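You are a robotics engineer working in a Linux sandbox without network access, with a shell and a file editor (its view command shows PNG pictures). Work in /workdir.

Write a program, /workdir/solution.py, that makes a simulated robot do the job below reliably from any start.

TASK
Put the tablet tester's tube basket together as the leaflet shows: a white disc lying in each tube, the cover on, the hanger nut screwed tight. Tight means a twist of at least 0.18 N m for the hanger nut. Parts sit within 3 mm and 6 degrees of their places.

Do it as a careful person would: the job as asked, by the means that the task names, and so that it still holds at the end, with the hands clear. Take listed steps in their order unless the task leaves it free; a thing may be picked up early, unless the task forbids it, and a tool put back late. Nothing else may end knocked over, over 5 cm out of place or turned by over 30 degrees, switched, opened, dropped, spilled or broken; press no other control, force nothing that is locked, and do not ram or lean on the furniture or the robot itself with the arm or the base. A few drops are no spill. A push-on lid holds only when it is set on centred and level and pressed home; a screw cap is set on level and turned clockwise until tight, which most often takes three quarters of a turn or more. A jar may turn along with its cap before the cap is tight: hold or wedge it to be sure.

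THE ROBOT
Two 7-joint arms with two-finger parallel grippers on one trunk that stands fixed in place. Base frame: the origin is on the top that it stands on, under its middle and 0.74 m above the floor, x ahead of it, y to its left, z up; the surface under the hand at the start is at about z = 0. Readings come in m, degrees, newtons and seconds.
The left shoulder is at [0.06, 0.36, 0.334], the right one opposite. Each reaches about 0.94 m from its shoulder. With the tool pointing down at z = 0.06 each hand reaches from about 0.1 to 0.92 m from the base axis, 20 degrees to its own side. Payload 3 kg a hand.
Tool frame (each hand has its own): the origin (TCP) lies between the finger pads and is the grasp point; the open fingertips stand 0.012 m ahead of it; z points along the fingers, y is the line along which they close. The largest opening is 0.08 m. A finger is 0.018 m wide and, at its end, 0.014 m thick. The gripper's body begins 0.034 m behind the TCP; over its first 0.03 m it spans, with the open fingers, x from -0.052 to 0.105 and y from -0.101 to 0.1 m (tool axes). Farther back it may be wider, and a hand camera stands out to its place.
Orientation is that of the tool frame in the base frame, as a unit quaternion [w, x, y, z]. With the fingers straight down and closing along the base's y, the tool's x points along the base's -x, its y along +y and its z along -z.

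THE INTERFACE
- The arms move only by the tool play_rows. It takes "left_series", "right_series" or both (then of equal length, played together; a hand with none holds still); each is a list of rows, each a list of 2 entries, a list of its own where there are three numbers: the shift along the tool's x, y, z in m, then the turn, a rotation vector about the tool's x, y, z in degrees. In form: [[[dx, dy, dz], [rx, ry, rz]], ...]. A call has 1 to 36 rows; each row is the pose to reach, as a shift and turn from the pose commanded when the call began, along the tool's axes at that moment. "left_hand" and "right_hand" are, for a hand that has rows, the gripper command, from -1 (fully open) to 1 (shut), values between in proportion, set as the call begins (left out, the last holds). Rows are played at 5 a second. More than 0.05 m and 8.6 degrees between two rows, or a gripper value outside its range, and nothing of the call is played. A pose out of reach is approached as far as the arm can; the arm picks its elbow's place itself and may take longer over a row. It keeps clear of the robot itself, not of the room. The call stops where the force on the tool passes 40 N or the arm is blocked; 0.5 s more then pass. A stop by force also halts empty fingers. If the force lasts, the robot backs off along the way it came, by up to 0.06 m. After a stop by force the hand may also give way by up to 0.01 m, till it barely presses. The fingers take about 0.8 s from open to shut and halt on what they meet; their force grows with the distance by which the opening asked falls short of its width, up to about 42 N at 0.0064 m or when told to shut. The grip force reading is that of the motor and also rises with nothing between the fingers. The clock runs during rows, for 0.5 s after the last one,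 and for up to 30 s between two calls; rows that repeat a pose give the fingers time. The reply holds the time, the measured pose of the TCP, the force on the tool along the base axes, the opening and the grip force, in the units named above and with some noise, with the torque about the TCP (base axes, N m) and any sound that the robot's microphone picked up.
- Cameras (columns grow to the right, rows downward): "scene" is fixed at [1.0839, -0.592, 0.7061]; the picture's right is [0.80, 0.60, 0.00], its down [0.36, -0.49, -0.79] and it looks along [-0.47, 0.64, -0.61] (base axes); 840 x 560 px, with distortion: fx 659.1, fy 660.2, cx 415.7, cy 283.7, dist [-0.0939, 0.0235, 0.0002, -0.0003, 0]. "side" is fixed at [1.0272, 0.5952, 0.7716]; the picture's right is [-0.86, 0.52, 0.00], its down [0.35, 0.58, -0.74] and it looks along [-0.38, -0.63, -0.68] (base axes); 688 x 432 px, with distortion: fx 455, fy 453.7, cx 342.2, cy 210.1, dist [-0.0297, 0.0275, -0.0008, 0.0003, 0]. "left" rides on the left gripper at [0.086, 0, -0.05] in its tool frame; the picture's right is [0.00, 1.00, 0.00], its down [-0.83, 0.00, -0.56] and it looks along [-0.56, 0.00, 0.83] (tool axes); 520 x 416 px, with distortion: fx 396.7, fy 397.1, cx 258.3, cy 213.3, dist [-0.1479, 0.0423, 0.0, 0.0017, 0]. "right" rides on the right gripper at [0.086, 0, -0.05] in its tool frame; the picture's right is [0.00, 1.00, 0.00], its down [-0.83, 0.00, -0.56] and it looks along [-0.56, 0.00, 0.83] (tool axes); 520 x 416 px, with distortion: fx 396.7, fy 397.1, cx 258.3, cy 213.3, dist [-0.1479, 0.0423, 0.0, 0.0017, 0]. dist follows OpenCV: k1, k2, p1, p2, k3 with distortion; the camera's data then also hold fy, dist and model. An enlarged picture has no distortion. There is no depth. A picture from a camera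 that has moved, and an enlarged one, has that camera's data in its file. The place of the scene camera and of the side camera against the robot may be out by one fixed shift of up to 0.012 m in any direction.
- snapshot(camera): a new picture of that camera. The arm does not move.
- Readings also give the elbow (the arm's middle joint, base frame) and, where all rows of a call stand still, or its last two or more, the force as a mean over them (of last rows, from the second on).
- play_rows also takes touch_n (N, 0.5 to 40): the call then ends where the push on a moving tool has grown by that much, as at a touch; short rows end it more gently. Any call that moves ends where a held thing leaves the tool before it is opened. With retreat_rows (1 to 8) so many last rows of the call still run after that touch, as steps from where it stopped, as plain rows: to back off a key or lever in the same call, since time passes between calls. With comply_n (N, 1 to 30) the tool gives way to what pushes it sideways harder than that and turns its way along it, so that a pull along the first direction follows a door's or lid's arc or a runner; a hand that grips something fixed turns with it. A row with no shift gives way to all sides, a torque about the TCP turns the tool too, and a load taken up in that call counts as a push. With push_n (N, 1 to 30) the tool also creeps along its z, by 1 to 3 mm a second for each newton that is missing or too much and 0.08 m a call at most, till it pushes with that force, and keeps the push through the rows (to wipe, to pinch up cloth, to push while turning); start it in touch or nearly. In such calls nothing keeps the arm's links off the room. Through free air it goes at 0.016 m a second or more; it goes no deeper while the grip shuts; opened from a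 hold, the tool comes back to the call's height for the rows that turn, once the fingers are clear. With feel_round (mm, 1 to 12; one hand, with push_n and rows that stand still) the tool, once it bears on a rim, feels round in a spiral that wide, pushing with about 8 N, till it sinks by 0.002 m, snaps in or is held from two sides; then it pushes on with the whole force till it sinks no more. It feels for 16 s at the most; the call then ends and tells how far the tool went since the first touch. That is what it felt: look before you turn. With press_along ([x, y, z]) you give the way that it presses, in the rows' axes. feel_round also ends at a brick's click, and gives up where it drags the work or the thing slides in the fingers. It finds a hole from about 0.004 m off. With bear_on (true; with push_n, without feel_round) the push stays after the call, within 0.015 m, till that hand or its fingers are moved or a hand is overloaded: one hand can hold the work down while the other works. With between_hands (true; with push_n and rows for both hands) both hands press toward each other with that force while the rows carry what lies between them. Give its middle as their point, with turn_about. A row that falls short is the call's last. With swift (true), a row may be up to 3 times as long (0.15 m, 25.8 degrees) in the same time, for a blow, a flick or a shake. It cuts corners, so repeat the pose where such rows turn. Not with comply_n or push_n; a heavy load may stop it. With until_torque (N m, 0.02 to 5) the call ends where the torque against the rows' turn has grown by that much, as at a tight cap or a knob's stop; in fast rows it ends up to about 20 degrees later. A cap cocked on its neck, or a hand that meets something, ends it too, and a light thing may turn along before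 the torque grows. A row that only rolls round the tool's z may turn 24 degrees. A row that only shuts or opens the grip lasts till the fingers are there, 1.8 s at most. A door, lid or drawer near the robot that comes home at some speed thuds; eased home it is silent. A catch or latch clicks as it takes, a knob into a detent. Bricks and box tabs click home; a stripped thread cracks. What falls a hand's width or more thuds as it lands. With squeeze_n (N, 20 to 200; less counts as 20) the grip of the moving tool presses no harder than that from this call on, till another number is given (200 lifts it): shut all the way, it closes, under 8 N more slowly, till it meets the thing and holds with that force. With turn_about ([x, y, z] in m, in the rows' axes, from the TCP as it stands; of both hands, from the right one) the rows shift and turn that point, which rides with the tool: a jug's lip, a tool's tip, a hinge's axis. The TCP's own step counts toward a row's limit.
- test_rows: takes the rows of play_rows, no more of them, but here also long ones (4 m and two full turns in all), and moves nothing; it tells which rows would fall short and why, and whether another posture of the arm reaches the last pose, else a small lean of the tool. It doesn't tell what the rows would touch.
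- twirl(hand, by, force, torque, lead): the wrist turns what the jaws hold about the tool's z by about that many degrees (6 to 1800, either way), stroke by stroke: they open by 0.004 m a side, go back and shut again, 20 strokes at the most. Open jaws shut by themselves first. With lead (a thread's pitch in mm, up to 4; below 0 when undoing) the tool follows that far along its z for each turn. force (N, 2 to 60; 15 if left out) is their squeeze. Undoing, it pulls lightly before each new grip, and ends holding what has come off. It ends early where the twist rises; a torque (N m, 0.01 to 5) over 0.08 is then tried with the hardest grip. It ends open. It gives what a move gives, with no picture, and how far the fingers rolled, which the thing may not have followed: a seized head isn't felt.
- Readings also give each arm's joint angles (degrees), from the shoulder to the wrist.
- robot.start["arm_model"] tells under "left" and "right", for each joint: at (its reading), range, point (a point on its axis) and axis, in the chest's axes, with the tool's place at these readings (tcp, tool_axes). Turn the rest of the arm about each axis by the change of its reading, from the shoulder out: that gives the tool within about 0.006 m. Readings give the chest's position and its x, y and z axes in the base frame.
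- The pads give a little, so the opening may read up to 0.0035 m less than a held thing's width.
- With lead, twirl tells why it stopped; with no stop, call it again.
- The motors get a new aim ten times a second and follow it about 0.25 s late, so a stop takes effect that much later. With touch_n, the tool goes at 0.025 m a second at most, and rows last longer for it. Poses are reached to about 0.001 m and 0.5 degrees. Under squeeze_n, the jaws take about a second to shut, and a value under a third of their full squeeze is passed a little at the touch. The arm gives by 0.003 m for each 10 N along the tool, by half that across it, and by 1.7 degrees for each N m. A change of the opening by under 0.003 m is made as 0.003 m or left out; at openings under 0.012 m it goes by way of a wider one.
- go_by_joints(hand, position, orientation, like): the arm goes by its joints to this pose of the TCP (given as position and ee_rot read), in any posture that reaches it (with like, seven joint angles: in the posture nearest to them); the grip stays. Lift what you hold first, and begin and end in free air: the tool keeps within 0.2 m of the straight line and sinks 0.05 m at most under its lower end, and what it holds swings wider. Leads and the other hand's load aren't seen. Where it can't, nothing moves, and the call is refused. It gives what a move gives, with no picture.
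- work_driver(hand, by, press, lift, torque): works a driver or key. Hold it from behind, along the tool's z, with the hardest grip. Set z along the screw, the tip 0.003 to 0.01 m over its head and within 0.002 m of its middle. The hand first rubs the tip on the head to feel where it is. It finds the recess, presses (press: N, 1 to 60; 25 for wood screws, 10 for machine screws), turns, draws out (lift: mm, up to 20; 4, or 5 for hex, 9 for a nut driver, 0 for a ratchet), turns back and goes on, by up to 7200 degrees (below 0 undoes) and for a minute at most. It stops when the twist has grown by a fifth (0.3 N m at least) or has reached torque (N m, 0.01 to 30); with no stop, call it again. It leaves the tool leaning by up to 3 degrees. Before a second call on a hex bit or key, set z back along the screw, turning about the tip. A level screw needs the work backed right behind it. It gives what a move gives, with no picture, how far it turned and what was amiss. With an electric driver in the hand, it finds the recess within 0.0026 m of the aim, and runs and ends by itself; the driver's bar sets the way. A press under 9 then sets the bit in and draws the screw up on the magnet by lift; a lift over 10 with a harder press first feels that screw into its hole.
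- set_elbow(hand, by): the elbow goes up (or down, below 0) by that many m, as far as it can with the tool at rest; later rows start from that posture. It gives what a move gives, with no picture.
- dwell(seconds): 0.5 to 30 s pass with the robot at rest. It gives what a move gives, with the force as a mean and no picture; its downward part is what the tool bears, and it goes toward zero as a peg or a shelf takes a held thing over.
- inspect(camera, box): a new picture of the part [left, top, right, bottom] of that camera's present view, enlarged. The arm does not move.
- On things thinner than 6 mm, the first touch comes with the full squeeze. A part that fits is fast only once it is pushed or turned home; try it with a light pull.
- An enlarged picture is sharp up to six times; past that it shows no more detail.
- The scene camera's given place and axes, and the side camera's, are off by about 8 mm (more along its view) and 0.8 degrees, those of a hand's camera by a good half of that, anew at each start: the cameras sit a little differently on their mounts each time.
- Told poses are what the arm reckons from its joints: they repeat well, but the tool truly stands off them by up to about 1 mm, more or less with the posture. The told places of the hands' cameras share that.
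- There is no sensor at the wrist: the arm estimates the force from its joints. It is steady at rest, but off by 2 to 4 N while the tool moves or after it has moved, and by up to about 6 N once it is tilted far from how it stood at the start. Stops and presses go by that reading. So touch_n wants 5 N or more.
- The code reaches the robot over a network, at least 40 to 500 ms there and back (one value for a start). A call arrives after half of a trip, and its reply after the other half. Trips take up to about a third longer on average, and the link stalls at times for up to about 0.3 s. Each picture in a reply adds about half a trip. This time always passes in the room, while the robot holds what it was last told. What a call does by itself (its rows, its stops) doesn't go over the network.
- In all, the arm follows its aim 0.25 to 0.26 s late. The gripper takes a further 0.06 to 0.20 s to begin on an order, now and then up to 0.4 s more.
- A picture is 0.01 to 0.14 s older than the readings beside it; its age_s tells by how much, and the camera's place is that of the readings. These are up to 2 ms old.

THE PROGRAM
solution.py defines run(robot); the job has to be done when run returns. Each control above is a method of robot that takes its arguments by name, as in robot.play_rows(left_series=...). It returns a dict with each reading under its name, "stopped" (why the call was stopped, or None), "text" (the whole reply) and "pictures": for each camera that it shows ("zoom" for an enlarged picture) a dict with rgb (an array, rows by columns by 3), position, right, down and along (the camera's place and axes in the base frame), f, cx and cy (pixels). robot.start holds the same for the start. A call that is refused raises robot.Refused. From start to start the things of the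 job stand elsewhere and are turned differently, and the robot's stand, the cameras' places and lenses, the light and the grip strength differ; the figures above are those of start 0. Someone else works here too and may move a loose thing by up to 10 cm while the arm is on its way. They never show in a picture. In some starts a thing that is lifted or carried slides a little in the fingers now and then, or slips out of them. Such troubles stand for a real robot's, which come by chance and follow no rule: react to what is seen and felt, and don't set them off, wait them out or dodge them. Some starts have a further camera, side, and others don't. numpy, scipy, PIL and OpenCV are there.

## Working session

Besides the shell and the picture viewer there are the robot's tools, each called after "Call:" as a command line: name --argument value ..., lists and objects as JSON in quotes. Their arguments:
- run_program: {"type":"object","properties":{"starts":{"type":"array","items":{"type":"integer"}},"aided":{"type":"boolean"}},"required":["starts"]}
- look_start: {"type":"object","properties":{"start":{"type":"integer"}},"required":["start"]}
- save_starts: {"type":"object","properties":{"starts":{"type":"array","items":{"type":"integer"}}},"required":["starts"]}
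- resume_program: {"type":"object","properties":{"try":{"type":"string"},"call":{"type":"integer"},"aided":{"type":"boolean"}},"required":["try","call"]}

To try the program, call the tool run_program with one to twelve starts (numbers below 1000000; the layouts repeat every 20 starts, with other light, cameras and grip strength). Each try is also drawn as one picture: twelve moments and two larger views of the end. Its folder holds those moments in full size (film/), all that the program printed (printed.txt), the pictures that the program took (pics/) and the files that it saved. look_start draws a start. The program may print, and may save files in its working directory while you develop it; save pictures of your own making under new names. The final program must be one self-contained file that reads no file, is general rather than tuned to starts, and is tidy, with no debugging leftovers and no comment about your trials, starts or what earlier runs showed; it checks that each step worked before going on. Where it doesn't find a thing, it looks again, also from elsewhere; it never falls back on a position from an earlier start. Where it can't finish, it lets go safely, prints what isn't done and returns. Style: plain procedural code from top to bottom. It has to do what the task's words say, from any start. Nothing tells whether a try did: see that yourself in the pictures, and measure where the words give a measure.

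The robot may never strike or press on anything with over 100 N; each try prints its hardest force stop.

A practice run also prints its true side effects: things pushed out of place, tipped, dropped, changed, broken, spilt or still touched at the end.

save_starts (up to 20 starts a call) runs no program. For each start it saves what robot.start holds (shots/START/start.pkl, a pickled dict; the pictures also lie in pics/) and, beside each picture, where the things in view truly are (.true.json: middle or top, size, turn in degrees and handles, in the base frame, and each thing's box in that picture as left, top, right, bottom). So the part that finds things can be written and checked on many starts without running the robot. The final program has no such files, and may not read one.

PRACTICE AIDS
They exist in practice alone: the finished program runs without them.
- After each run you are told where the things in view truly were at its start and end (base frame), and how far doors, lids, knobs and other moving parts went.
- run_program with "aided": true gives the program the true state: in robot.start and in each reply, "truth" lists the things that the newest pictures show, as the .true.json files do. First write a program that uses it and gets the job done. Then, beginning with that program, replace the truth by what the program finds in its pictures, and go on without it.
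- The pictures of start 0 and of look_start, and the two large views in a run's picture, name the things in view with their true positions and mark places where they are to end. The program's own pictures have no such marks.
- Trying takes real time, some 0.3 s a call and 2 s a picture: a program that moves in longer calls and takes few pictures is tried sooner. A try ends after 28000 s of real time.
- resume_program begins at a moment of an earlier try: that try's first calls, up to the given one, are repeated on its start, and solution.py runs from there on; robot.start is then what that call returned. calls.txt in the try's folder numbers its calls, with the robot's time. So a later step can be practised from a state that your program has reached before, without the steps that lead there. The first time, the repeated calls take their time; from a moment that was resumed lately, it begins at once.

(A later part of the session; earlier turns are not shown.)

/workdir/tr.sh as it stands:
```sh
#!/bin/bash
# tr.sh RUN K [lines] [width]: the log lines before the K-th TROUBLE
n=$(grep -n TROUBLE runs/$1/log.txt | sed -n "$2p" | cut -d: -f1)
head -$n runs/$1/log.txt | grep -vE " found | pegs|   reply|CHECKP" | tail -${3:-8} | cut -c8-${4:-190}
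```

View /workdir/v/a.png

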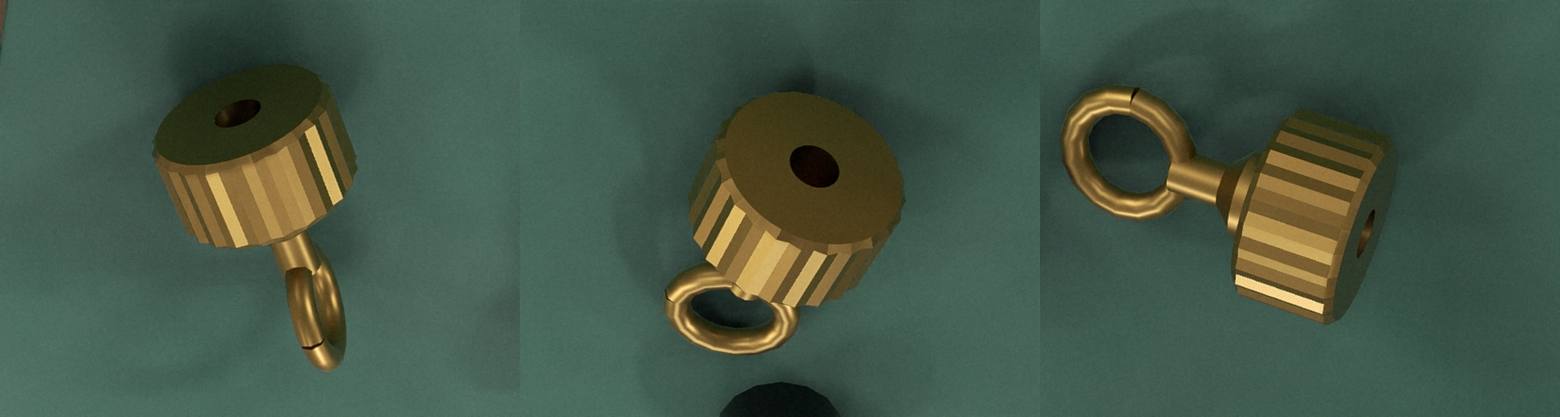

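```bash
cd /workdir && cat src/60_handle.py
```

```text
# ---------------------------------------------------------------- taking parts up and standing them upright

# The width that the fingers close on, the height of the top of that stretch, and how far down it they reach.
GRIPS = {kind: np.array(sizes) * MM for kind, sizes in dict(
    spacer=(16.0, 36.0, 12.0), plate=(22.0, 20.0, 8.5), tube=(25.8, 77.5, 7.0), disc=(20.7, 9.5, 5.5),
    cover=(18.0, 14.5, 9.0), nut=(25.8, 14.0, 12.0)).items()}
# The tilt at which a part may be let go and still comes to stand.
RIGHTS_ITSELF = {"tube": 1.0, "spacer": 6.0, "disc": 38.0, "nut": 26.0, "plate": 10.0, "cover": 10.0}
SQUEEZE, HARD_SQUEEZE = 25.0, 40.0


def other_end_up(kind, pose):
    return pose @ frame(MODELS[kind]["height"] * UP, turn([1, 0, 0], 180.0))


def fit_loose(kind, poses, views):
    """The pose of a loose part that fits the views best, and its support in each view alone, averaged."""
    model, prior = MODELS[kind], stiffness(5 * MM, 1.5 * MM, 8.0, 8.0)
    pose = best_fit(model, poses, views, 3.5 * MM, prior, 0.45 * MM)[0]
    pose = fit(model, pose, views, 1.5 * MM, prior)[0]
    if pose[2, 2] < 0 and kind in ("disc", "spacer", "tube"):
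        pose = other_end_up(kind, pose)
    if tilt_of(pose) < 4.0 and abs(pose[2, 3] - ground(pose[:3, 3])) < 2.5 * MM:
        pose = fit(model, level(pose, pose[2, 3]), views, 1.0 * MM, stiffness(3 * MM, 0.6 * MM, 0.1, 3.0))[0]
    return pose, np.mean([fit(model, pose, [view], 0.8 * MM, stiffness(0.6 * MM, 0.4 * MM, 0.5, 1.0))[1] for view in views])


def measure(hand, part):
    """Find a part's pose exactly, from two sides."""
    kind, start, middle = part["kind"], part["pose"], middle_of(part["kind"], part["pose"])
    views = views_round(hand, middle, carry(start, part_points(kind)), 2, but=part)
    spins = (0.0, 60.0) if kind == "plate" else (0.0,)
    poses = [start @ frame([0, 0, 0], turn(UP, spin)) for spin in spins]
    pose, support = fit_loose(kind, poses + ([] if kind == "plate" else resting_poses(kind, middle)), views)
    if support < 0.8:
        around = heading(60.0 * np.arange(6))
        poses = [nudged(pose @ frame([0, 0, 0], turn(UP, spin)), np.r_[rise * MM * UP, np.radians(4.0) * way])
                 for spin in spins for rise in (-2, 0, 2) for way in np.r_[AXIS, around]]
        for step in np.r_[5 * MM * around, 10 * MM * heading(30.0 * np.arange(12))]:
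            poses += [shifted(start, step)] + (resting_poses(kind, middle + step) if kind == "disc" else [])
        pose, support = max((pose, support), fit_loose(kind, poses, views), key=lambda found: found[1])
    log("measure", hand, kind, support, pose[:3, 3] * 1e3, "tilt", tilt_of(pose), "moved", (middle_of(kind, pose) - middle) * 1e3, against(kind, pose))  # dev
    if support < (0.52 if kind == "tube" else 0.6):
        S["mistaken"].append((kind, middle))
        raise Trouble(f"the {kind} is not where it was seen")
    part["pose"] = pose


def endwise(in_hand):
    """Whether the fingers close on a part's two ends."""
    return abs(in_hand[1, 2]) > 0.7


def width_of(kind, in_hand):
    return MODELS[kind]["height"] if endwise(in_hand) else GRIPS[kind][0]


def backed(tool, distance):
    return tool @ frame([0.0, 0.0, -distance])


def in_sight(hand, tool, part):
    """Whether the camera has a free view of a part from a little above this grip."""
    eye, middle = (backed(tool, 0.025) @ S["mount"][hand])[:3, 3], middle_of(part["kind"], part["pose"])
    sight = np.linspace(middle + 0.012 * unit(eye - middle), eye, 24)
    return room_at(sight, obstacles(but=part), floor=False).min() > 8 * MM


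def grip_room(hand, part, tool):
    """The opening with which the fingers can reach round a part here, and a score for the room left; or None."""
    cylinders = obstacles(but=part)
    if part["kind"] in ("plate", "cover"):
        cylinders.append((part["pose"], *bulk_of(part["kind"])[0]))
    for extra in (14 * MM, 8 * MM):
        opening = width_of(part["kind"], invert(tool) @ part["pose"]) + extra
        pads, rest = np.min([hand_room(backed(tool, back), opening, cylinders) for back in (0.0, 0.012, 0.03)], axis=0)
        if min(pads, rest) > 0:
            hover = backed(tool, 0.03)
            reached = arm_fits(hand, tool) and arm_fits(hand, hover) and arm_fits(hand, lifted(hand, hover, TRAVEL + 0.07))
            score = (min(pads, 3 * MM) * 3 + min(rest, 12 * MM) + extra / 2) / MM + 5.0 * in_sight(hand, tool, part)
            return (opening, score) if reached else None
    return None


def effort_to(hand, tool):
    """A small cost for turning the wrist far, or towards the end of its range."""
    yaw = angles_of(hand, tool)[0]
    middle = azimuth(hand, tool[:3, 3]) - 45.0 * SIDE[hand]
    return abs(yaw - angles_of(hand, S["tool"][hand])[0]) / 60 + (abs(yaw - middle) / 70) ** 2


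def grip_from_above(hand, part):
    """The best grip along the part's axis, which serves to put it in its place: (tool pose, opening) or None."""
    _, top, depth = GRIPS[part["kind"]]
    pose, options = part["pose"], []
    if tilt_of(pose) > 50.0:
        return None
    for yaw in range(-180, 180, 15):
        tool = frame(carry(pose, (top - depth + TIP) * UP), swing(UP, pose[:3, 2]) @ posture(yaw))
        room = grip_room(hand, part, tool)
        if room:
            options.append((effort_to(hand, tool) - room[1], tool, room[0]))
    return min(options, key=lambda option: option[0])[1:] if options else None


def set_down_pose(kind, in_hand, place, yaw, pitch, gap=0.0):
    """The tool pose at which a held part is over the place, with its lowest point so far above the mat."""
    turned = frame([0, 0, 0], posture(yaw, pitch)) @ in_hand
    lowest = carry(turned, part_points(kind))[:, 2].min()
    return frame(np.r_[place[:2] - middle_of(kind, turned)[:2], MAT_TOP + gap - lowest], posture(yaw, pitch))


def righting(kind, in_hand):
    """The pitch and the gap at which a part held from the side is best let go, and a cost for that; or None."""
    if endwise(in_hand):
        return None
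    upright = -np.degrees(np.arctan2(-in_hand[0, 2], -in_hand[2, 2]))
    points, gaps = hand_points(GRIPS[kind][0] + 10 * MM)
    options = []
    for tilt in np.arange(0.0, RIGHTS_ITSELF[kind] + 0.1, 2.0):
        pitch = upright - np.sign(upright) * tilt
        heights = carry(set_down_pose(kind, in_hand, np.zeros(3), 0.0, pitch), points)[:, 2]
        gap = max(0.0, (MAT_TOP + gaps + 0.3 * MM - heights).max())
        if abs(pitch) < 66.0 and gap < (3 * MM if kind == "disc" else 0.5 * MM):
            options.append((tilt / RIGHTS_ITSELF[kind] * 10 + 2 * gap / MM + max(0.0, abs(pitch) - 45) / 4, pitch, gap))
    return min(options) if options else None


def stands(part):
    return tilt_of(part["pose"]) <= 20.0


def approaches(part):
    """The ways to put the pads on a part: its pose, the tool's orientation, the height of a spot on the part's axis,
    and where that spot lies across and along the pads (mm)."""
    kind, pose = part["kind"], part["pose"]
    if stands(part):
        _, top, depth = GRIPS[kind]
        for yaw in range(-180, 180, 15):
            for pitch in (0, -15, 15, -24, 30, 42):
                yield pose, swing(UP, pose[:3, 2]) @ posture(yaw, pitch), top - depth, -5 * np.sign(pitch), TIP / MM
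        return
    if kind in ("nut", "spacer", "disc") and tilt_of(pose) > 80.0:
        for yaw in bearing(pose[:3, 2]) + np.array([90.0, -90.0]):
            for pitch in (0, -15, 15, 30):
                yield pose, posture(yaw, pitch), MODELS[kind]["height"] / 2, 0, 7
    heights = {"tube": (0.066, 0.058), "spacer": (0.028,), "disc": (4.75 * MM,), "nut": (7 * MM,)}.get(kind, ())
    for pose in [pose] + ([] if kind == "nut" else [other_end_up(kind, pose)]):
        for yaw in bearing(pose[:3, 2]) + np.array([0.0, 180.0]):
            for pitch in (-24, -16, -8, 0, 10, 20, 30, 38, 45):
                for height in heights:
                    for across, along in ((0, 4), (0, 7), (-4, 5), (4, 5), (-5, 8), (5, 8), (0, 9.5), (0, 11)):
                        yield pose, posture(yaw, pitch), height, across, along


def grips_to_move(hand, part):
    """Grips with which a part can be moved, best first: (tool pose, opening, pose in hand, righting or None)."""
    options = []
    for pose, rotation, height, across, along in approaches(part):
        tool = frame(carry(pose, height * UP) - rotation @ [across * MM, 0.0, along * MM], rotation)
        in_hand = invert(tool) @ pose
        room = grip_room(hand, part, tool) if in_hand[2, 2] < 0.2 or part["kind"] == "nut" else None
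        if room:
            way, lean = righting(part["kind"], in_hand), abs(angles_of(hand, tool)[1])
            cost = (way[0] if way else 100 + lean + 30 * endwise(in_hand)) + stands(part) * lean / 3
            cost += (abs(across) + along - room[1]) / 2
            options.append((cost + effort_to(hand, tool), (tool, room[0], in_hand, way)))
    return [grip for _, grip in sorted(options, key=lambda option: option[0])]


def from_basket(place):
    return np.linalg.norm(place[..., :2] - S["basket"][:2, 3], axis=-1)


def free_places(hand, but):
    """Places on the mat with room all round, the handiest first."""
    pose, half = S["mat"]
    places = carry(pose, [[x, y, 0.0] for x in np.arange(0.04 - half[0], half[0] - 0.035, 0.025)
                          for y in np.arange(0.04 - half[1], half[1] - 0.035, 0.03)])
    low = room_at(places + 5 * MM * UP, obstacles(but), floor=False)
    high = room_at(places + 0.06 * UP, obstacles(but), floor=False)
    cost = (np.linalg.norm(places[:, :2] - [0.56, 0.22 * SIDE[hand]], axis=1) - 3 * np.minimum(low, 0.05)
            - 2 * np.minimum(high, 0.11))
    return [places[k] for k in np.argsort(cost) if low[k] > 0.028 and from_basket(places[k]) > 0.15]


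def plan_set_down(hand, part, in_hand, pitch, gap, then=lambda part: True):
    """A tool pose at which to let go of a part on a free place, or None. The part as it would be there has to
    satisfy the test."""
    kind, cylinders = part["kind"], obstacles(but=part)
    open_hand = hand_points(width_of(kind, in_hand) + 12 * MM)[0][::2]
    for place in free_places(hand, part)[:40]:
        tools = [set_down_pose(kind, in_hand, place, yaw, pitch, gap) for yaw in range(-180, 180, 20)]
        for tool in sorted(tools, key=lambda tool: effort_to(hand, tool)):
            ways = (tool, backed(tool, 0.04), shifted(tool, 0.15 * UP))
            points = np.concatenate([carry(way, open_hand) for way in ways[:2]])
            if (room_at(points, cylinders, floor=False).min() > 12 * MM and all(arm_fits(hand, way) for way in ways)
                    and room_at(carry(tool @ in_hand, part_points(kind)), cylinders, floor=False).min() > 12 * MM
                    and then(dict(part, pose=tool @ in_hand))):
                return tool
    return None


def grips(hand):
    """Whether the fingers stand as wide as the part that they should hold."""
    held = S["held"][hand]
    return abs(opening_of(hand) - width_of(held["kind"], held["in hand"]) + 1.0 * MM) < 3.0 * MM


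def check_grip(hand):
    if not grips(hand):
        raise Trouble(f"the {S['held'][hand]['kind']} is not in the fingers")


def close_on(hand, kind, pose, squeeze=SQUEEZE):
    set_fingers(hand, 0.0, squeeze_n=squeeze)
    in_hand = invert(S["tool"][hand]) @ pose
    middle = carry(in_hand, MODELS[kind]["height"] / 2 * UP) if endwise(in_hand) else middle_of(kind, in_hand)
    in_hand[1, 3] -= middle[1]
    S["held"][hand] = {"kind": kind, "in hand": in_hand, "as gripped": in_hand, "down": -S["tool"][hand][2, :3],
                       "pitch": angles_of(hand, S["tool"][hand])[1]}
    log("gripped", opening_of(hand) * 1e3, S["now"][hand + "_finger_force"], "in hand", in_hand[:3, 3] * 1e3, in_hand[:3, 2])  # dev
    check_grip(hand)


def take(hand, part, tool, opening):
    """Grip a part, after a last look from just above it, and lift it."""
    kind, pose = part["kind"], part["pose"]
    clear = TIP + 10 * MM - carry(invert(tool) @ pose, part_points(kind))[:, 2].min()
    back = float(np.clip(clear, 0.02, 0.045))
    travel(hand, backed(tool, back), **{hand + "_hand": 1.0 - opening / 0.04})
    view = look_at(hand, carry(pose, part_points(kind)))
    seen, support = fit(MODELS[kind], pose, [view], 2.5 * MM, stiffness(2 * MM, 0.3 * MM, 0.2, 1.0))
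    shift = middle_of(kind, seen) - middle_of(kind, pose)
    log("take", hand, kind, support, "shift", shift * 1e3, "angles", angles_of(hand, tool), "open", opening * 1e3)  # dev
    if support < 0.4 or norm(shift) > 4 * MM:
        if in_sight(hand, tool, part):
            raise Trouble(f"the {kind} is no longer where it was")
        seen, shift = pose, np.zeros(3)
    tool = shifted(tool, shift)
    if norm(shift) > 0.7 * MM:
        move(hand, backed(tool, back))
    move(hand, tool, pace=0.4, touch_n=8.0)
    S["parts"] = [other for other in S["parts"] if other is not part]
    close_on(hand, kind, seen)
    move(hand, shifted(S["aim"][hand], 0.03 * UP), pace=0.4)
    check_grip(hand)


def find_holes(view, pose, reach):
    """The pose, shifted within reach in the plane of its top and spun, at which a disc's five dark holes show best."""
    cell, spins = 0.25 * MM, np.arange(0.0, 90.0, 5.0)
    steps = np.arange(-int(reach / cell) - 40, int(reach / cell) + 41) * cell
    face = np.stack(np.broadcast_arrays(steps[None, :], steps[:, None], MODELS["disc"]["height"]), axis=-1)
    patch = cv2.GaussianBlur(sample(colours_of(view).mean(axis=2), project(view, carry(pose, face))[0]), (0, 0), 1.5)
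    round_about = [np.roll(patch, np.round(step[:2]).astype(int), (0, 1)) for step in 8.0 * heading(45.0 * np.arange(8))]
    dark = np.sqrt(np.clip(1.0 - patch / (np.sort(round_about, axis=0)[1] + 0.02), 0.0, 0.25)).astype(np.float32)
    patterns = np.array([HOLES @ turn(UP, spin).T for spin in spins])[..., :2]
    shifts = np.stack(np.meshgrid(steps[40:-40], steps[40:-40]), axis=-1).reshape(-1, 2)
    found = sample(cv2.GaussianBlur(dark, (0, 0), 1.0), (patterns + shifts[:, None, None] - steps[0]) / cell).mean(axis=2)
    k, j = np.unravel_index(found.argmax(), found.shape)
    return pose @ frame(np.r_[shifts[k], 0.0], turn(UP, spins[j]))


def see_disc(view, poses, reach):
    """Find a disc by its face, near one of these poses. Gives its pose and the support for that."""
    for _ in range(4):
        poses = [find_holes(view, pose, reach) for pose in poses]
        pose, support = best_fit(DISC_FACE, poses, [view], 1.0 * MM, stiffness(5 * MM, 5 * MM, 8.0, 8.0), 0.2 * MM)
        poses, reach = [pose], 1.0 * MM
    return pose, support


def swung(tool, pose, degrees):
    """The pose of a held part after it has swung between the pads."""
    pivot = tool @ frame(8 * MM * UP)
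    return pivot @ frame([0, 0, 0], turn([0, 1, 0], degrees)) @ invert(pivot) @ pose


def see_held_disc(view, expected):
    """One picture tells the distance less well than the grip does, so the grip has a say in that where they agree."""
    tool = view["tool"]
    pose, support = see_disc(view, [expected], 1.5 * MM)
    if support < 0.8:
        slid, backing = see_disc(view, [swung(tool, expected, degrees) for degrees in range(-30, 31, 10)], 9 * MM)
        pose, support = (slid, backing) if backing > support + 0.05 else (pose, support)
    sight = unit(middle_of("disc", pose) - camera_of(view)[:3, 3])
    astray = (carry(expected, 7 * MM * UP) - carry(pose, 7 * MM * UP)) @ tool[:3, 0] / (sight @ tool[:3, 0])
    log("astray", astray * 1e3)  # dev
    return shifted(pose, 0.6 * astray * sight * (abs(astray) < 2.0 * MM)), support


def see_held_part(view, held, expected):
    """Try the pose in which the part was gripped; if that fits badly, those to which it may have sunk or swung."""
    tool, model = view["tool"], MODELS[held["kind"]]
    axes = np.kron(np.eye(2), tool[:3, :3])
    prior = axes @ np.diag(np.r_[1.0 * MM, 0.7 * MM, 1.0 * MM, np.radians([0.7, 1.5, 1.0])] ** -2) @ axes.T
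    pose, support = fit(model, expected, [view], 2.0 * MM, prior)
    if support < 0.75 or norm(difference(pose, expected)[:3]) > 2.0 * MM:
        ways = [-UP] + [way for way in [tool[:3, :3] @ held["down"]] if angle_between(way, -UP) > 15.0]
        sinkings = np.r_[-2.5, 0.0, 2.5, 5.0, 8.0, np.arange(11.0, model["height"] / MM / 3, 3.0)] * MM
        poses = [swung(tool, shifted(expected, sinking * way), degrees) for way in ways for sinking in sinkings
                 for degrees in (0, -4, 4, -9, 9, -16, 16)]
        if held["kind"] == "plate":
            poses = [pose @ frame([0, 0, 0], turn(UP, spin)) for pose in poses[7:28:7] for spin in range(-9, 10, 3)] + poses
        slid, backing = best_fit(model, poses, [view], 2.0 * MM, prior, 0.35 * MM)
        log("slid?", held["kind"], support, backing, (axes.T @ difference(slid, expected)) * [1e3, 1e3, 1e3, 57.3, 57.3, 57.3])  # dev
        if backing > support + 0.08:
            pose, support, held["as gripped"] = slid, backing, invert(tool) @ slid
    return pose, support


def see_held(hand, view):
    """Find how the part now sits in the fingers."""
    check_grip(hand)
    held, tool = S["held"][hand], view["tool"]
    kind, expected = held["kind"], tool @ held["as gripped"]
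    facing = expected[:3, 2] @ unit(camera_of(view)[:3, 3] - expected[:3, 3])
    if kind == "disc" and abs(facing) > 0.3:
        pose, support = see_held_disc(view, expected if facing > 0 else other_end_up(kind, expected))
        pose = pose if facing > 0 else other_end_up(kind, pose)
    else:
        pose, support = see_held_part(view, held, expected)
    log("held", kind, support, "change", (np.kron(np.eye(2), tool[:3, :3]).T @ difference(pose, expected)) * [1e3, 1e3, 1e3, 57.3, 57.3, 57.3])  # dev
    if support < (0.55 if kind == "disc" and abs(facing) > 0.3 else 0.4):
        raise Trouble(f"the {kind} can't be made out in the fingers")
    held["in hand"] = invert(tool) @ pose


def held_points(hand):
    held = S["held"][hand]
    return carry(S["tool"][hand] @ held["in hand"], part_points(held["kind"]))


def let_go(hand, extra=10 * MM):
    """Open the fingers and draw them back."""
    set_fingers(hand, opening_of(hand) + extra)
    S["held"][hand] = None
    move(hand, backed(S["aim"][hand], 0.035), pace=0.4)


def set_down(hand, tool, gap):
    """Put the held part on the mat at this tool pose. Gives the pose in which it was let go."""
    held = S["held"][hand]
    place, (yaw, pitch, _) = middle_of(held["kind"], tool @ held["in hand"]), angles_of(hand, tool)
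    travel(hand, shifted(tool, 0.02 * UP))
    see_held(hand, look_at(hand, held_points(hand)))
    tool = set_down_pose(held["kind"], held["in hand"], place, yaw, pitch, gap)
    lower(hand, tool, 6.0)
    pose = S["tool"][hand] @ held["in hand"]
    let_go(hand)
    return pose


def stand_aside(hand, part):
    """Stand a part upright on a free place of the mat; or, where the hand can't get at it the right way for that, lay
    it down where it can. Gives whether it was moved."""
    kind, ways = part["kind"], grips_to_move(hand, part)
    for tool, opening, in_hand, way in [grip for grip in ways if grip[3]][:4] + [grip for grip in ways if not grip[3]][:2]:
        if way:
            pitch, gap, then = way[1], way[2], lambda there: True
        else:
            pitch, gap = angles_of(hand, tool)[1], 0.0
            then = lambda there: any(grip[3] for grip in grips_to_move(hand, there))
        S["parts"] = [other for other in S["parts"] if other is not part]
        down = plan_set_down(hand, part, in_hand, pitch, gap, then)
        S["parts"].append(part)
        if down is not None:
            log("stand aside", hand, kind, len(ways), "way", way, "in hand", in_hand[:3, 3] * 1e3, "down", down[:3, 3] * 1e3, angles_of(hand, down))  # dev
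            take(hand, part, tool, opening)
            pose = set_down(hand, down, gap)
            part["pose"] = resting(kind, middle_of(kind, pose)) if way else pose
            S["parts"].append(part)
            return True
    return False


def put_down(hand):
    """Get rid of what a hand holds: stand it on a free place of the mat."""
    held = S["held"][hand]
    part = dict(kind=held["kind"], support=1.0)
    way = righting(held["kind"], held["in hand"])
    pitch, gap = way[1:] if way else (held["pitch"], 0.0)
    tool = plan_set_down(hand, part, held["in hand"], pitch, gap)
    if tool is None:
        raise Trouble(f"there is nowhere to put the {held['kind']} down")
    S["parts"].append(dict(part, pose=set_down(hand, tool, gap)))


def hands_for(part):
    return HANDS if part["pose"][1, 3] > 0 else HANDS[::-1]


def within_grasp(part):
    """Whether a hand can get at a part as it lies."""
    return any(grip_from_above(hand, part) for hand in hands_for(part)) or any(
        grips_to_move(hand, part) for hand in hands_for(part))


def set_aside(part):
    """Move a part, which has been measured, to a free place; or else a neighbour that keeps the hands from it."""
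    if any(stand_aside(hand, part) for hand in hands_for(part)):
        return
    distance = lambda other: norm(middle_of(other["kind"], other["pose"]) - middle_of(part["kind"], part["pose"]))
    neighbours = sorted([other for other in S["parts"] if other is not part and distance(other) < 0.16], key=distance)
    helpful, parts = [], S["parts"]
    for other in neighbours:
        S["parts"] = [one for one in parts if one is not other]
        helpful.append(within_grasp(part))
    S["parts"] = [part]
    hopeless = not within_grasp(part)
    S["parts"] = parts
    for _, other in [] if hopeless else sorted(zip(helpful, neighbours), key=lambda pair: not pair[0]):
        if within_grasp(other):
            measure(hands_for(other)[0], other)
            if any(stand_aside(hand, other) for hand in hands_for(other)):
                return
    raise Trouble(f"no hand can get at the {part['kind']}")


def fetch(part):
    """Get a part into a hand, gripped along its axis. Gives the hand."""
    for _ in range(6):
        measure(hands_for(part)[0], part)
        for hand in hands_for(part):
            grip = grip_from_above(hand, part)
            if grip:
                take(hand, part, *grip)
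                return hand
        set_aside(part)
    raise Trouble(f"the {part['kind']} can't be taken up")


def hemmed_in(part):
    """Whether the basket, once it has its full height, may keep the hands from a part."""
    near = 0.19 if not stands(part) else 0.0 if part["kind"] in ("plate", "tube") else 0.11
    return part["kind"] != "plate" and from_basket(middle_of(part["kind"], part["pose"])) < near


def clear_round_basket():
    """Move away what lies too near the basket, while it is still low."""
    for _ in range(12):
        near = [part for part in S["parts"] if hemmed_in(part) and part["support"] > 0.5]
        part = next((part for part in near if within_grasp(part)), near[0] if near else None)
        if part is None:
            return
        measure(hands_for(part)[0], part)
        set_aside(part)
```

```bash
cd /workdir && grep -n "basket again\|find basket" runs/030_start59/log.txt | tail -5 | cut -c1-200; ./tr.sh 030_start41 1 8 | cut -c1-260;  ./tr.sh 030_start41 2 6 | cut -c1-260; cat runs/030_start*/log.txt | grep -E " basket [01]" | awk '{print $5}' | sort -n | awk '{a[NR]=$1} END{print NR, a[1],a[2],a[3],a[4],a[5],a[10],a[20], a[int(NR*0.1)], a[int(NR/2)]}'; cat src/50_look.py
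```

```text
47: 263.9 c116 v44 basket again 0.88 [557.90 -26.26 8.32]
495:1453.0 c671 v207 find basket [[0.78 [560.37 -14.19 8.89]]]
496:1469.1 c676 v209 basket again 0.44 [560.21 -14.50 8.34]
499:1523.8 c705 v221 find basket [[0.68 [560.26 -14.84 8.91]]]
500:1539.0 c710 v223 basket again 0.65 [560.73 -14.17 8.64]
c563 v193 enter nut 0 rise 0.00 short 5.82 [-0.80 -2.20 0.90]
c564 v194 held nut 0.96 change [-0.11 0.01 -0.09 -0.01 -0.03 -0.00]
c564 v194 foot 6.16 0.18
c566 v194 stroke False 135.80 [504.60 13.00 127.09] [505.20 13.30 126.49] [-3.30 -3.30 10.80] -0.04 25.10
c571 v195 basket 0.75 change [0.44 0.58 0.11 -0.01 -0.00 0.19]
c571 v195 check nut 0 0.85 [-0.12 -0.13 5.81 0.04 -0.02 -0.00] 
c573 v195 MISS [1.21 -0.98 6.37 -0.40 -0.32 0.36] [23.00 16.30 15.00 124.00 -6.30 40.00 67.70]
c573 v195 TROUBLE the left arm fell short on its way
c571 v195 basket 0.75 change [0.44 0.58 0.11 -0.01 -0.00 0.19]
c571 v195 check nut 0 0.85 [-0.12 -0.13 5.81 0.04 -0.02 -0.00] 
c573 v195 MISS [1.21 -0.98 6.37 -0.40 -0.32 0.36] [23.00 16.30 15.00 124.00 -6.30 40.00 67.70]
c573 v195 TROUBLE the left arm fell short on its way
c578 v195 MISS [-1.20 -0.43 -6.51 0.56 0.44 -0.53] [14.10 14.40 21.70 101.40 13.90 94.00 33.60]
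c578 v195 TROUBLE the left arm fell short on its way
752 0.15 0.27 0.33 0.44 0.45 0.49 0.51 0.57 0.68


# ---------------------------------------------------------------- looking

def snapshot(hand):
    return keep(make_view(hand, S["robot"].snapshot(camera=hand)["pictures"][hand]))


def look_at(hand, points, margin=8 * MM):
    """An enlarged picture that takes in these points."""
    whole = dict(S["whole view"][hand], told=S["tool"][hand] @ S["mount"][hand])
    size = np.array(whole["rgb"].shape[1::-1], float)
    pixels, depth = project(whole, np.reshape(points, (-1, 3)))
    pad = (margin * whole["focal"][0] / depth)[:, None]
    low, high = np.clip((pixels - pad).min(axis=0), 0, size), np.clip((pixels + pad).max(axis=0), 0, size)
    half = size / 2 * np.clip(((high - low) / size).max(), 0.17, 1.0)
    middle = np.clip((low + high) / 2, half, size - half)
    reply = S["robot"].inspect(camera=hand, box=[int(edge) for edge in np.r_[middle - half, middle + half]])
    return keep(make_view(hand, reply["pictures"]["zoom"]))


def viewpoint(hand, place, yaw, pitch, distance, ahead=0.0):
    """The tool pose that has the place at a distance from the camera, so many degrees above the picture's middle."""
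    camera = frame([0, 0, 0], posture(yaw, pitch)) @ S["mount"][hand]
    sight = turn(camera[:3, 0], ahead) @ camera[:3, 2]
    return frame(place - distance * sight - camera[:3, 3], posture(yaw, pitch))


def clear_view(hand, tool, place, but=None):
    """Whether the hand can be at this pose and see the place from there."""
    eye = (tool @ S["mount"][hand])[:3, 3]
    sight = np.linspace(place + 0.025 * unit(eye - place), eye, 24)
    return (min(hand_room(tool, opening_of(hand), obstacles())) > 0.02 and arm_fits(hand, tool)
            and room_at(sight, obstacles(but, basket=but is not None), floor=False).min() > 8 * MM)


def views_round(hand, place, points, count, but=None, distance=0.24):
    """Enlarged pictures of the points from as many sides, well apart."""
    views, sights = [], []
    for _ in range(count):
        options = []
        for yaw in range(-180, 180, 20):
            for pitch in (0.0, 15.0, 30.0):
                tool = lifted(hand, viewpoint(hand, place, yaw, pitch, distance, 4.0), TRAVEL)
                sight = (tool @ S["mount"][hand])[:3, 3] - place
                apart = min([angle_between(sight, other) for other in sights] + [38.0])
                effort = abs(angles_of(hand, tool)[0] - angles_of(hand, S["tool"][hand])[0])
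                options.append((effort / 12 + pitch / 5 - apart, tool, sight))
        options.sort(key=lambda option: option[0])
        tool, sight = next(((tool, sight) for _, tool, sight in options if clear_view(hand, tool, place, but)), (None, None))
        if tool is None:
            raise Trouble(f"the {hand} hand finds nowhere to look from")
        travel(hand, tool)
        views.append(look_at(hand, points))
        sights.append(sight)
    return views


def survey_views(shift):
    """Pictures of the whole table from above, by each hand on its own side."""
    views = []
    for hand in sorted(HANDS, key=lambda hand: S["tool"][hand][1, 3] * SIDE[hand]):
        for x, y, pitch in ((0.43, 0.07, 34), (0.43, 0.23, 34), (0.43, 0.39, 34), (0.63, 0.39, 20), (0.62, 0.23, 20), (0.60, 0.07, 18)):
            eye = np.array([x + shift[0], (y + shift[1]) * SIDE[hand], 0.42])
            tool = frame(eye - posture(0.0, pitch) @ S["mount"][hand][:3, 3], posture(0.0, pitch))
            travel(hand, tool, **({} if S["held"][hand] else {hand + "_hand": -1.0}))
            views.append(snapshot(hand))
    return views


def calibrate(hand):
    """Learn from views of the base how the hand's camera sits on its mount, and by how much the arm tells its height
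    too low. Gives whether the base was there."""
    points = carry(S["basket"], np.r_[56 * MM * heading(45.0 * np.arange(8)), [0.115 * UP]])
    middle = carry(S["basket"], 0.03 * UP)
    views = views_round(hand, middle, points, 4, distance=0.27)
    for yaw, pitch in ((0.0, 30.0), (0.0, 15.0)):
        tool = viewpoint(hand, middle, yaw, pitch, 0.38, -6.0)
        if clear_view(hand, tool, middle):
            travel(hand, tool)
            views.append(look_at(hand, points))
            break
    results, before = [], S["mount error"][hand]
    for spin in (0.0, 60.0):
        pose = resting("base", S["basket"][:3, 3]) @ frame([0, 0, 0], turn(UP, bearing(S["basket"][:3, 0]) + spin))
        S["mount error"][hand] = before
        pose, support = fit_mount(MODELS["base"], pose, views, 5 * MM, stiffness(0.02, 0.003, 0.15, 3.0))
        results.append((support, pose, S["mount error"][hand]))
    support, pose, error = max(results, key=lambda result: result[0])
    log("calibrate", hand, [r[0] for r in results], pose[:3, 3] * 1e3, bearing(pose[:3, 0]), difference(error, np.eye(4)) * [1e3, 1e3, 1e3, 57.3, 57.3, 57.3])  # dev
    S["mount error"][hand] = error if support > 0.68 else before
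    if support > 0.68:
        S["sag"][hand] = float(np.clip(MAT_TOP - pose[2, 3], -2.5 * MM, 2.5 * MM))
        S["basket"], S["aim"][hand], S["tool"][hand] = (shifted(one, S["sag"][hand] * UP) for one in (pose, S["aim"][hand], S["tool"][hand]))
        S["calibrated"].add(hand)
    return support > 0.68
```

```bash
cd /workdir && python3 dv.py 030_start59 208 209 222 223 best; cat runs/030_start*/log.txt | grep -E " basket again" | awk '{print $6}' | sort -n | tr '\n' ' '; sed -n '/^def basket_model/,/^$/p' src/10_models.py; grep -n "AXIS =" src/*.py
```

```text
0.44 0.59 0.61 0.61 0.64 0.65 0.67 0.68 0.68 0.68 0.70 0.71 0.72 0.74 0.74 0.88 0.89 0.90 def basket_model():
    """The edges of the base with all that has been put on it, but for the parts that lie too deep to show well."""
    whole = dict(circles=[], pillars=[], solids=[])
    for kind, seat in [("base", np.eye(4))] + [(kind, seat_of(kind, number)) for kind, number in S["fitted"]]:
        x, y, z = seat[:3, 3]
        model = MODELS[kind]
        if kind not in ("disc", "spacer"):
            whole["circles"] += [(a + x, b + y, c + z, *rest) for a, b, c, *rest in model["circles"]]
            whole["pillars"] += [(a + x, b + y, c + z, d + z, r) for a, b, c, d, r in model["pillars"]]
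            whole["solids"] += [(a + x, b + y, c + z, d + z, *rest) for a, b, c, d, *rest in model["solids"]]
        if kind == "spacer":
            whole["solids"] += solid(AXIS, 13.0, 49.0, 8.3)
        if kind == "cover":
            whole["solids"] += solid(AXIS, 83.0, 84.0, 44.3)
    return whole
src/10_models.py:9:AXIS = np.zeros((1, 3))
```

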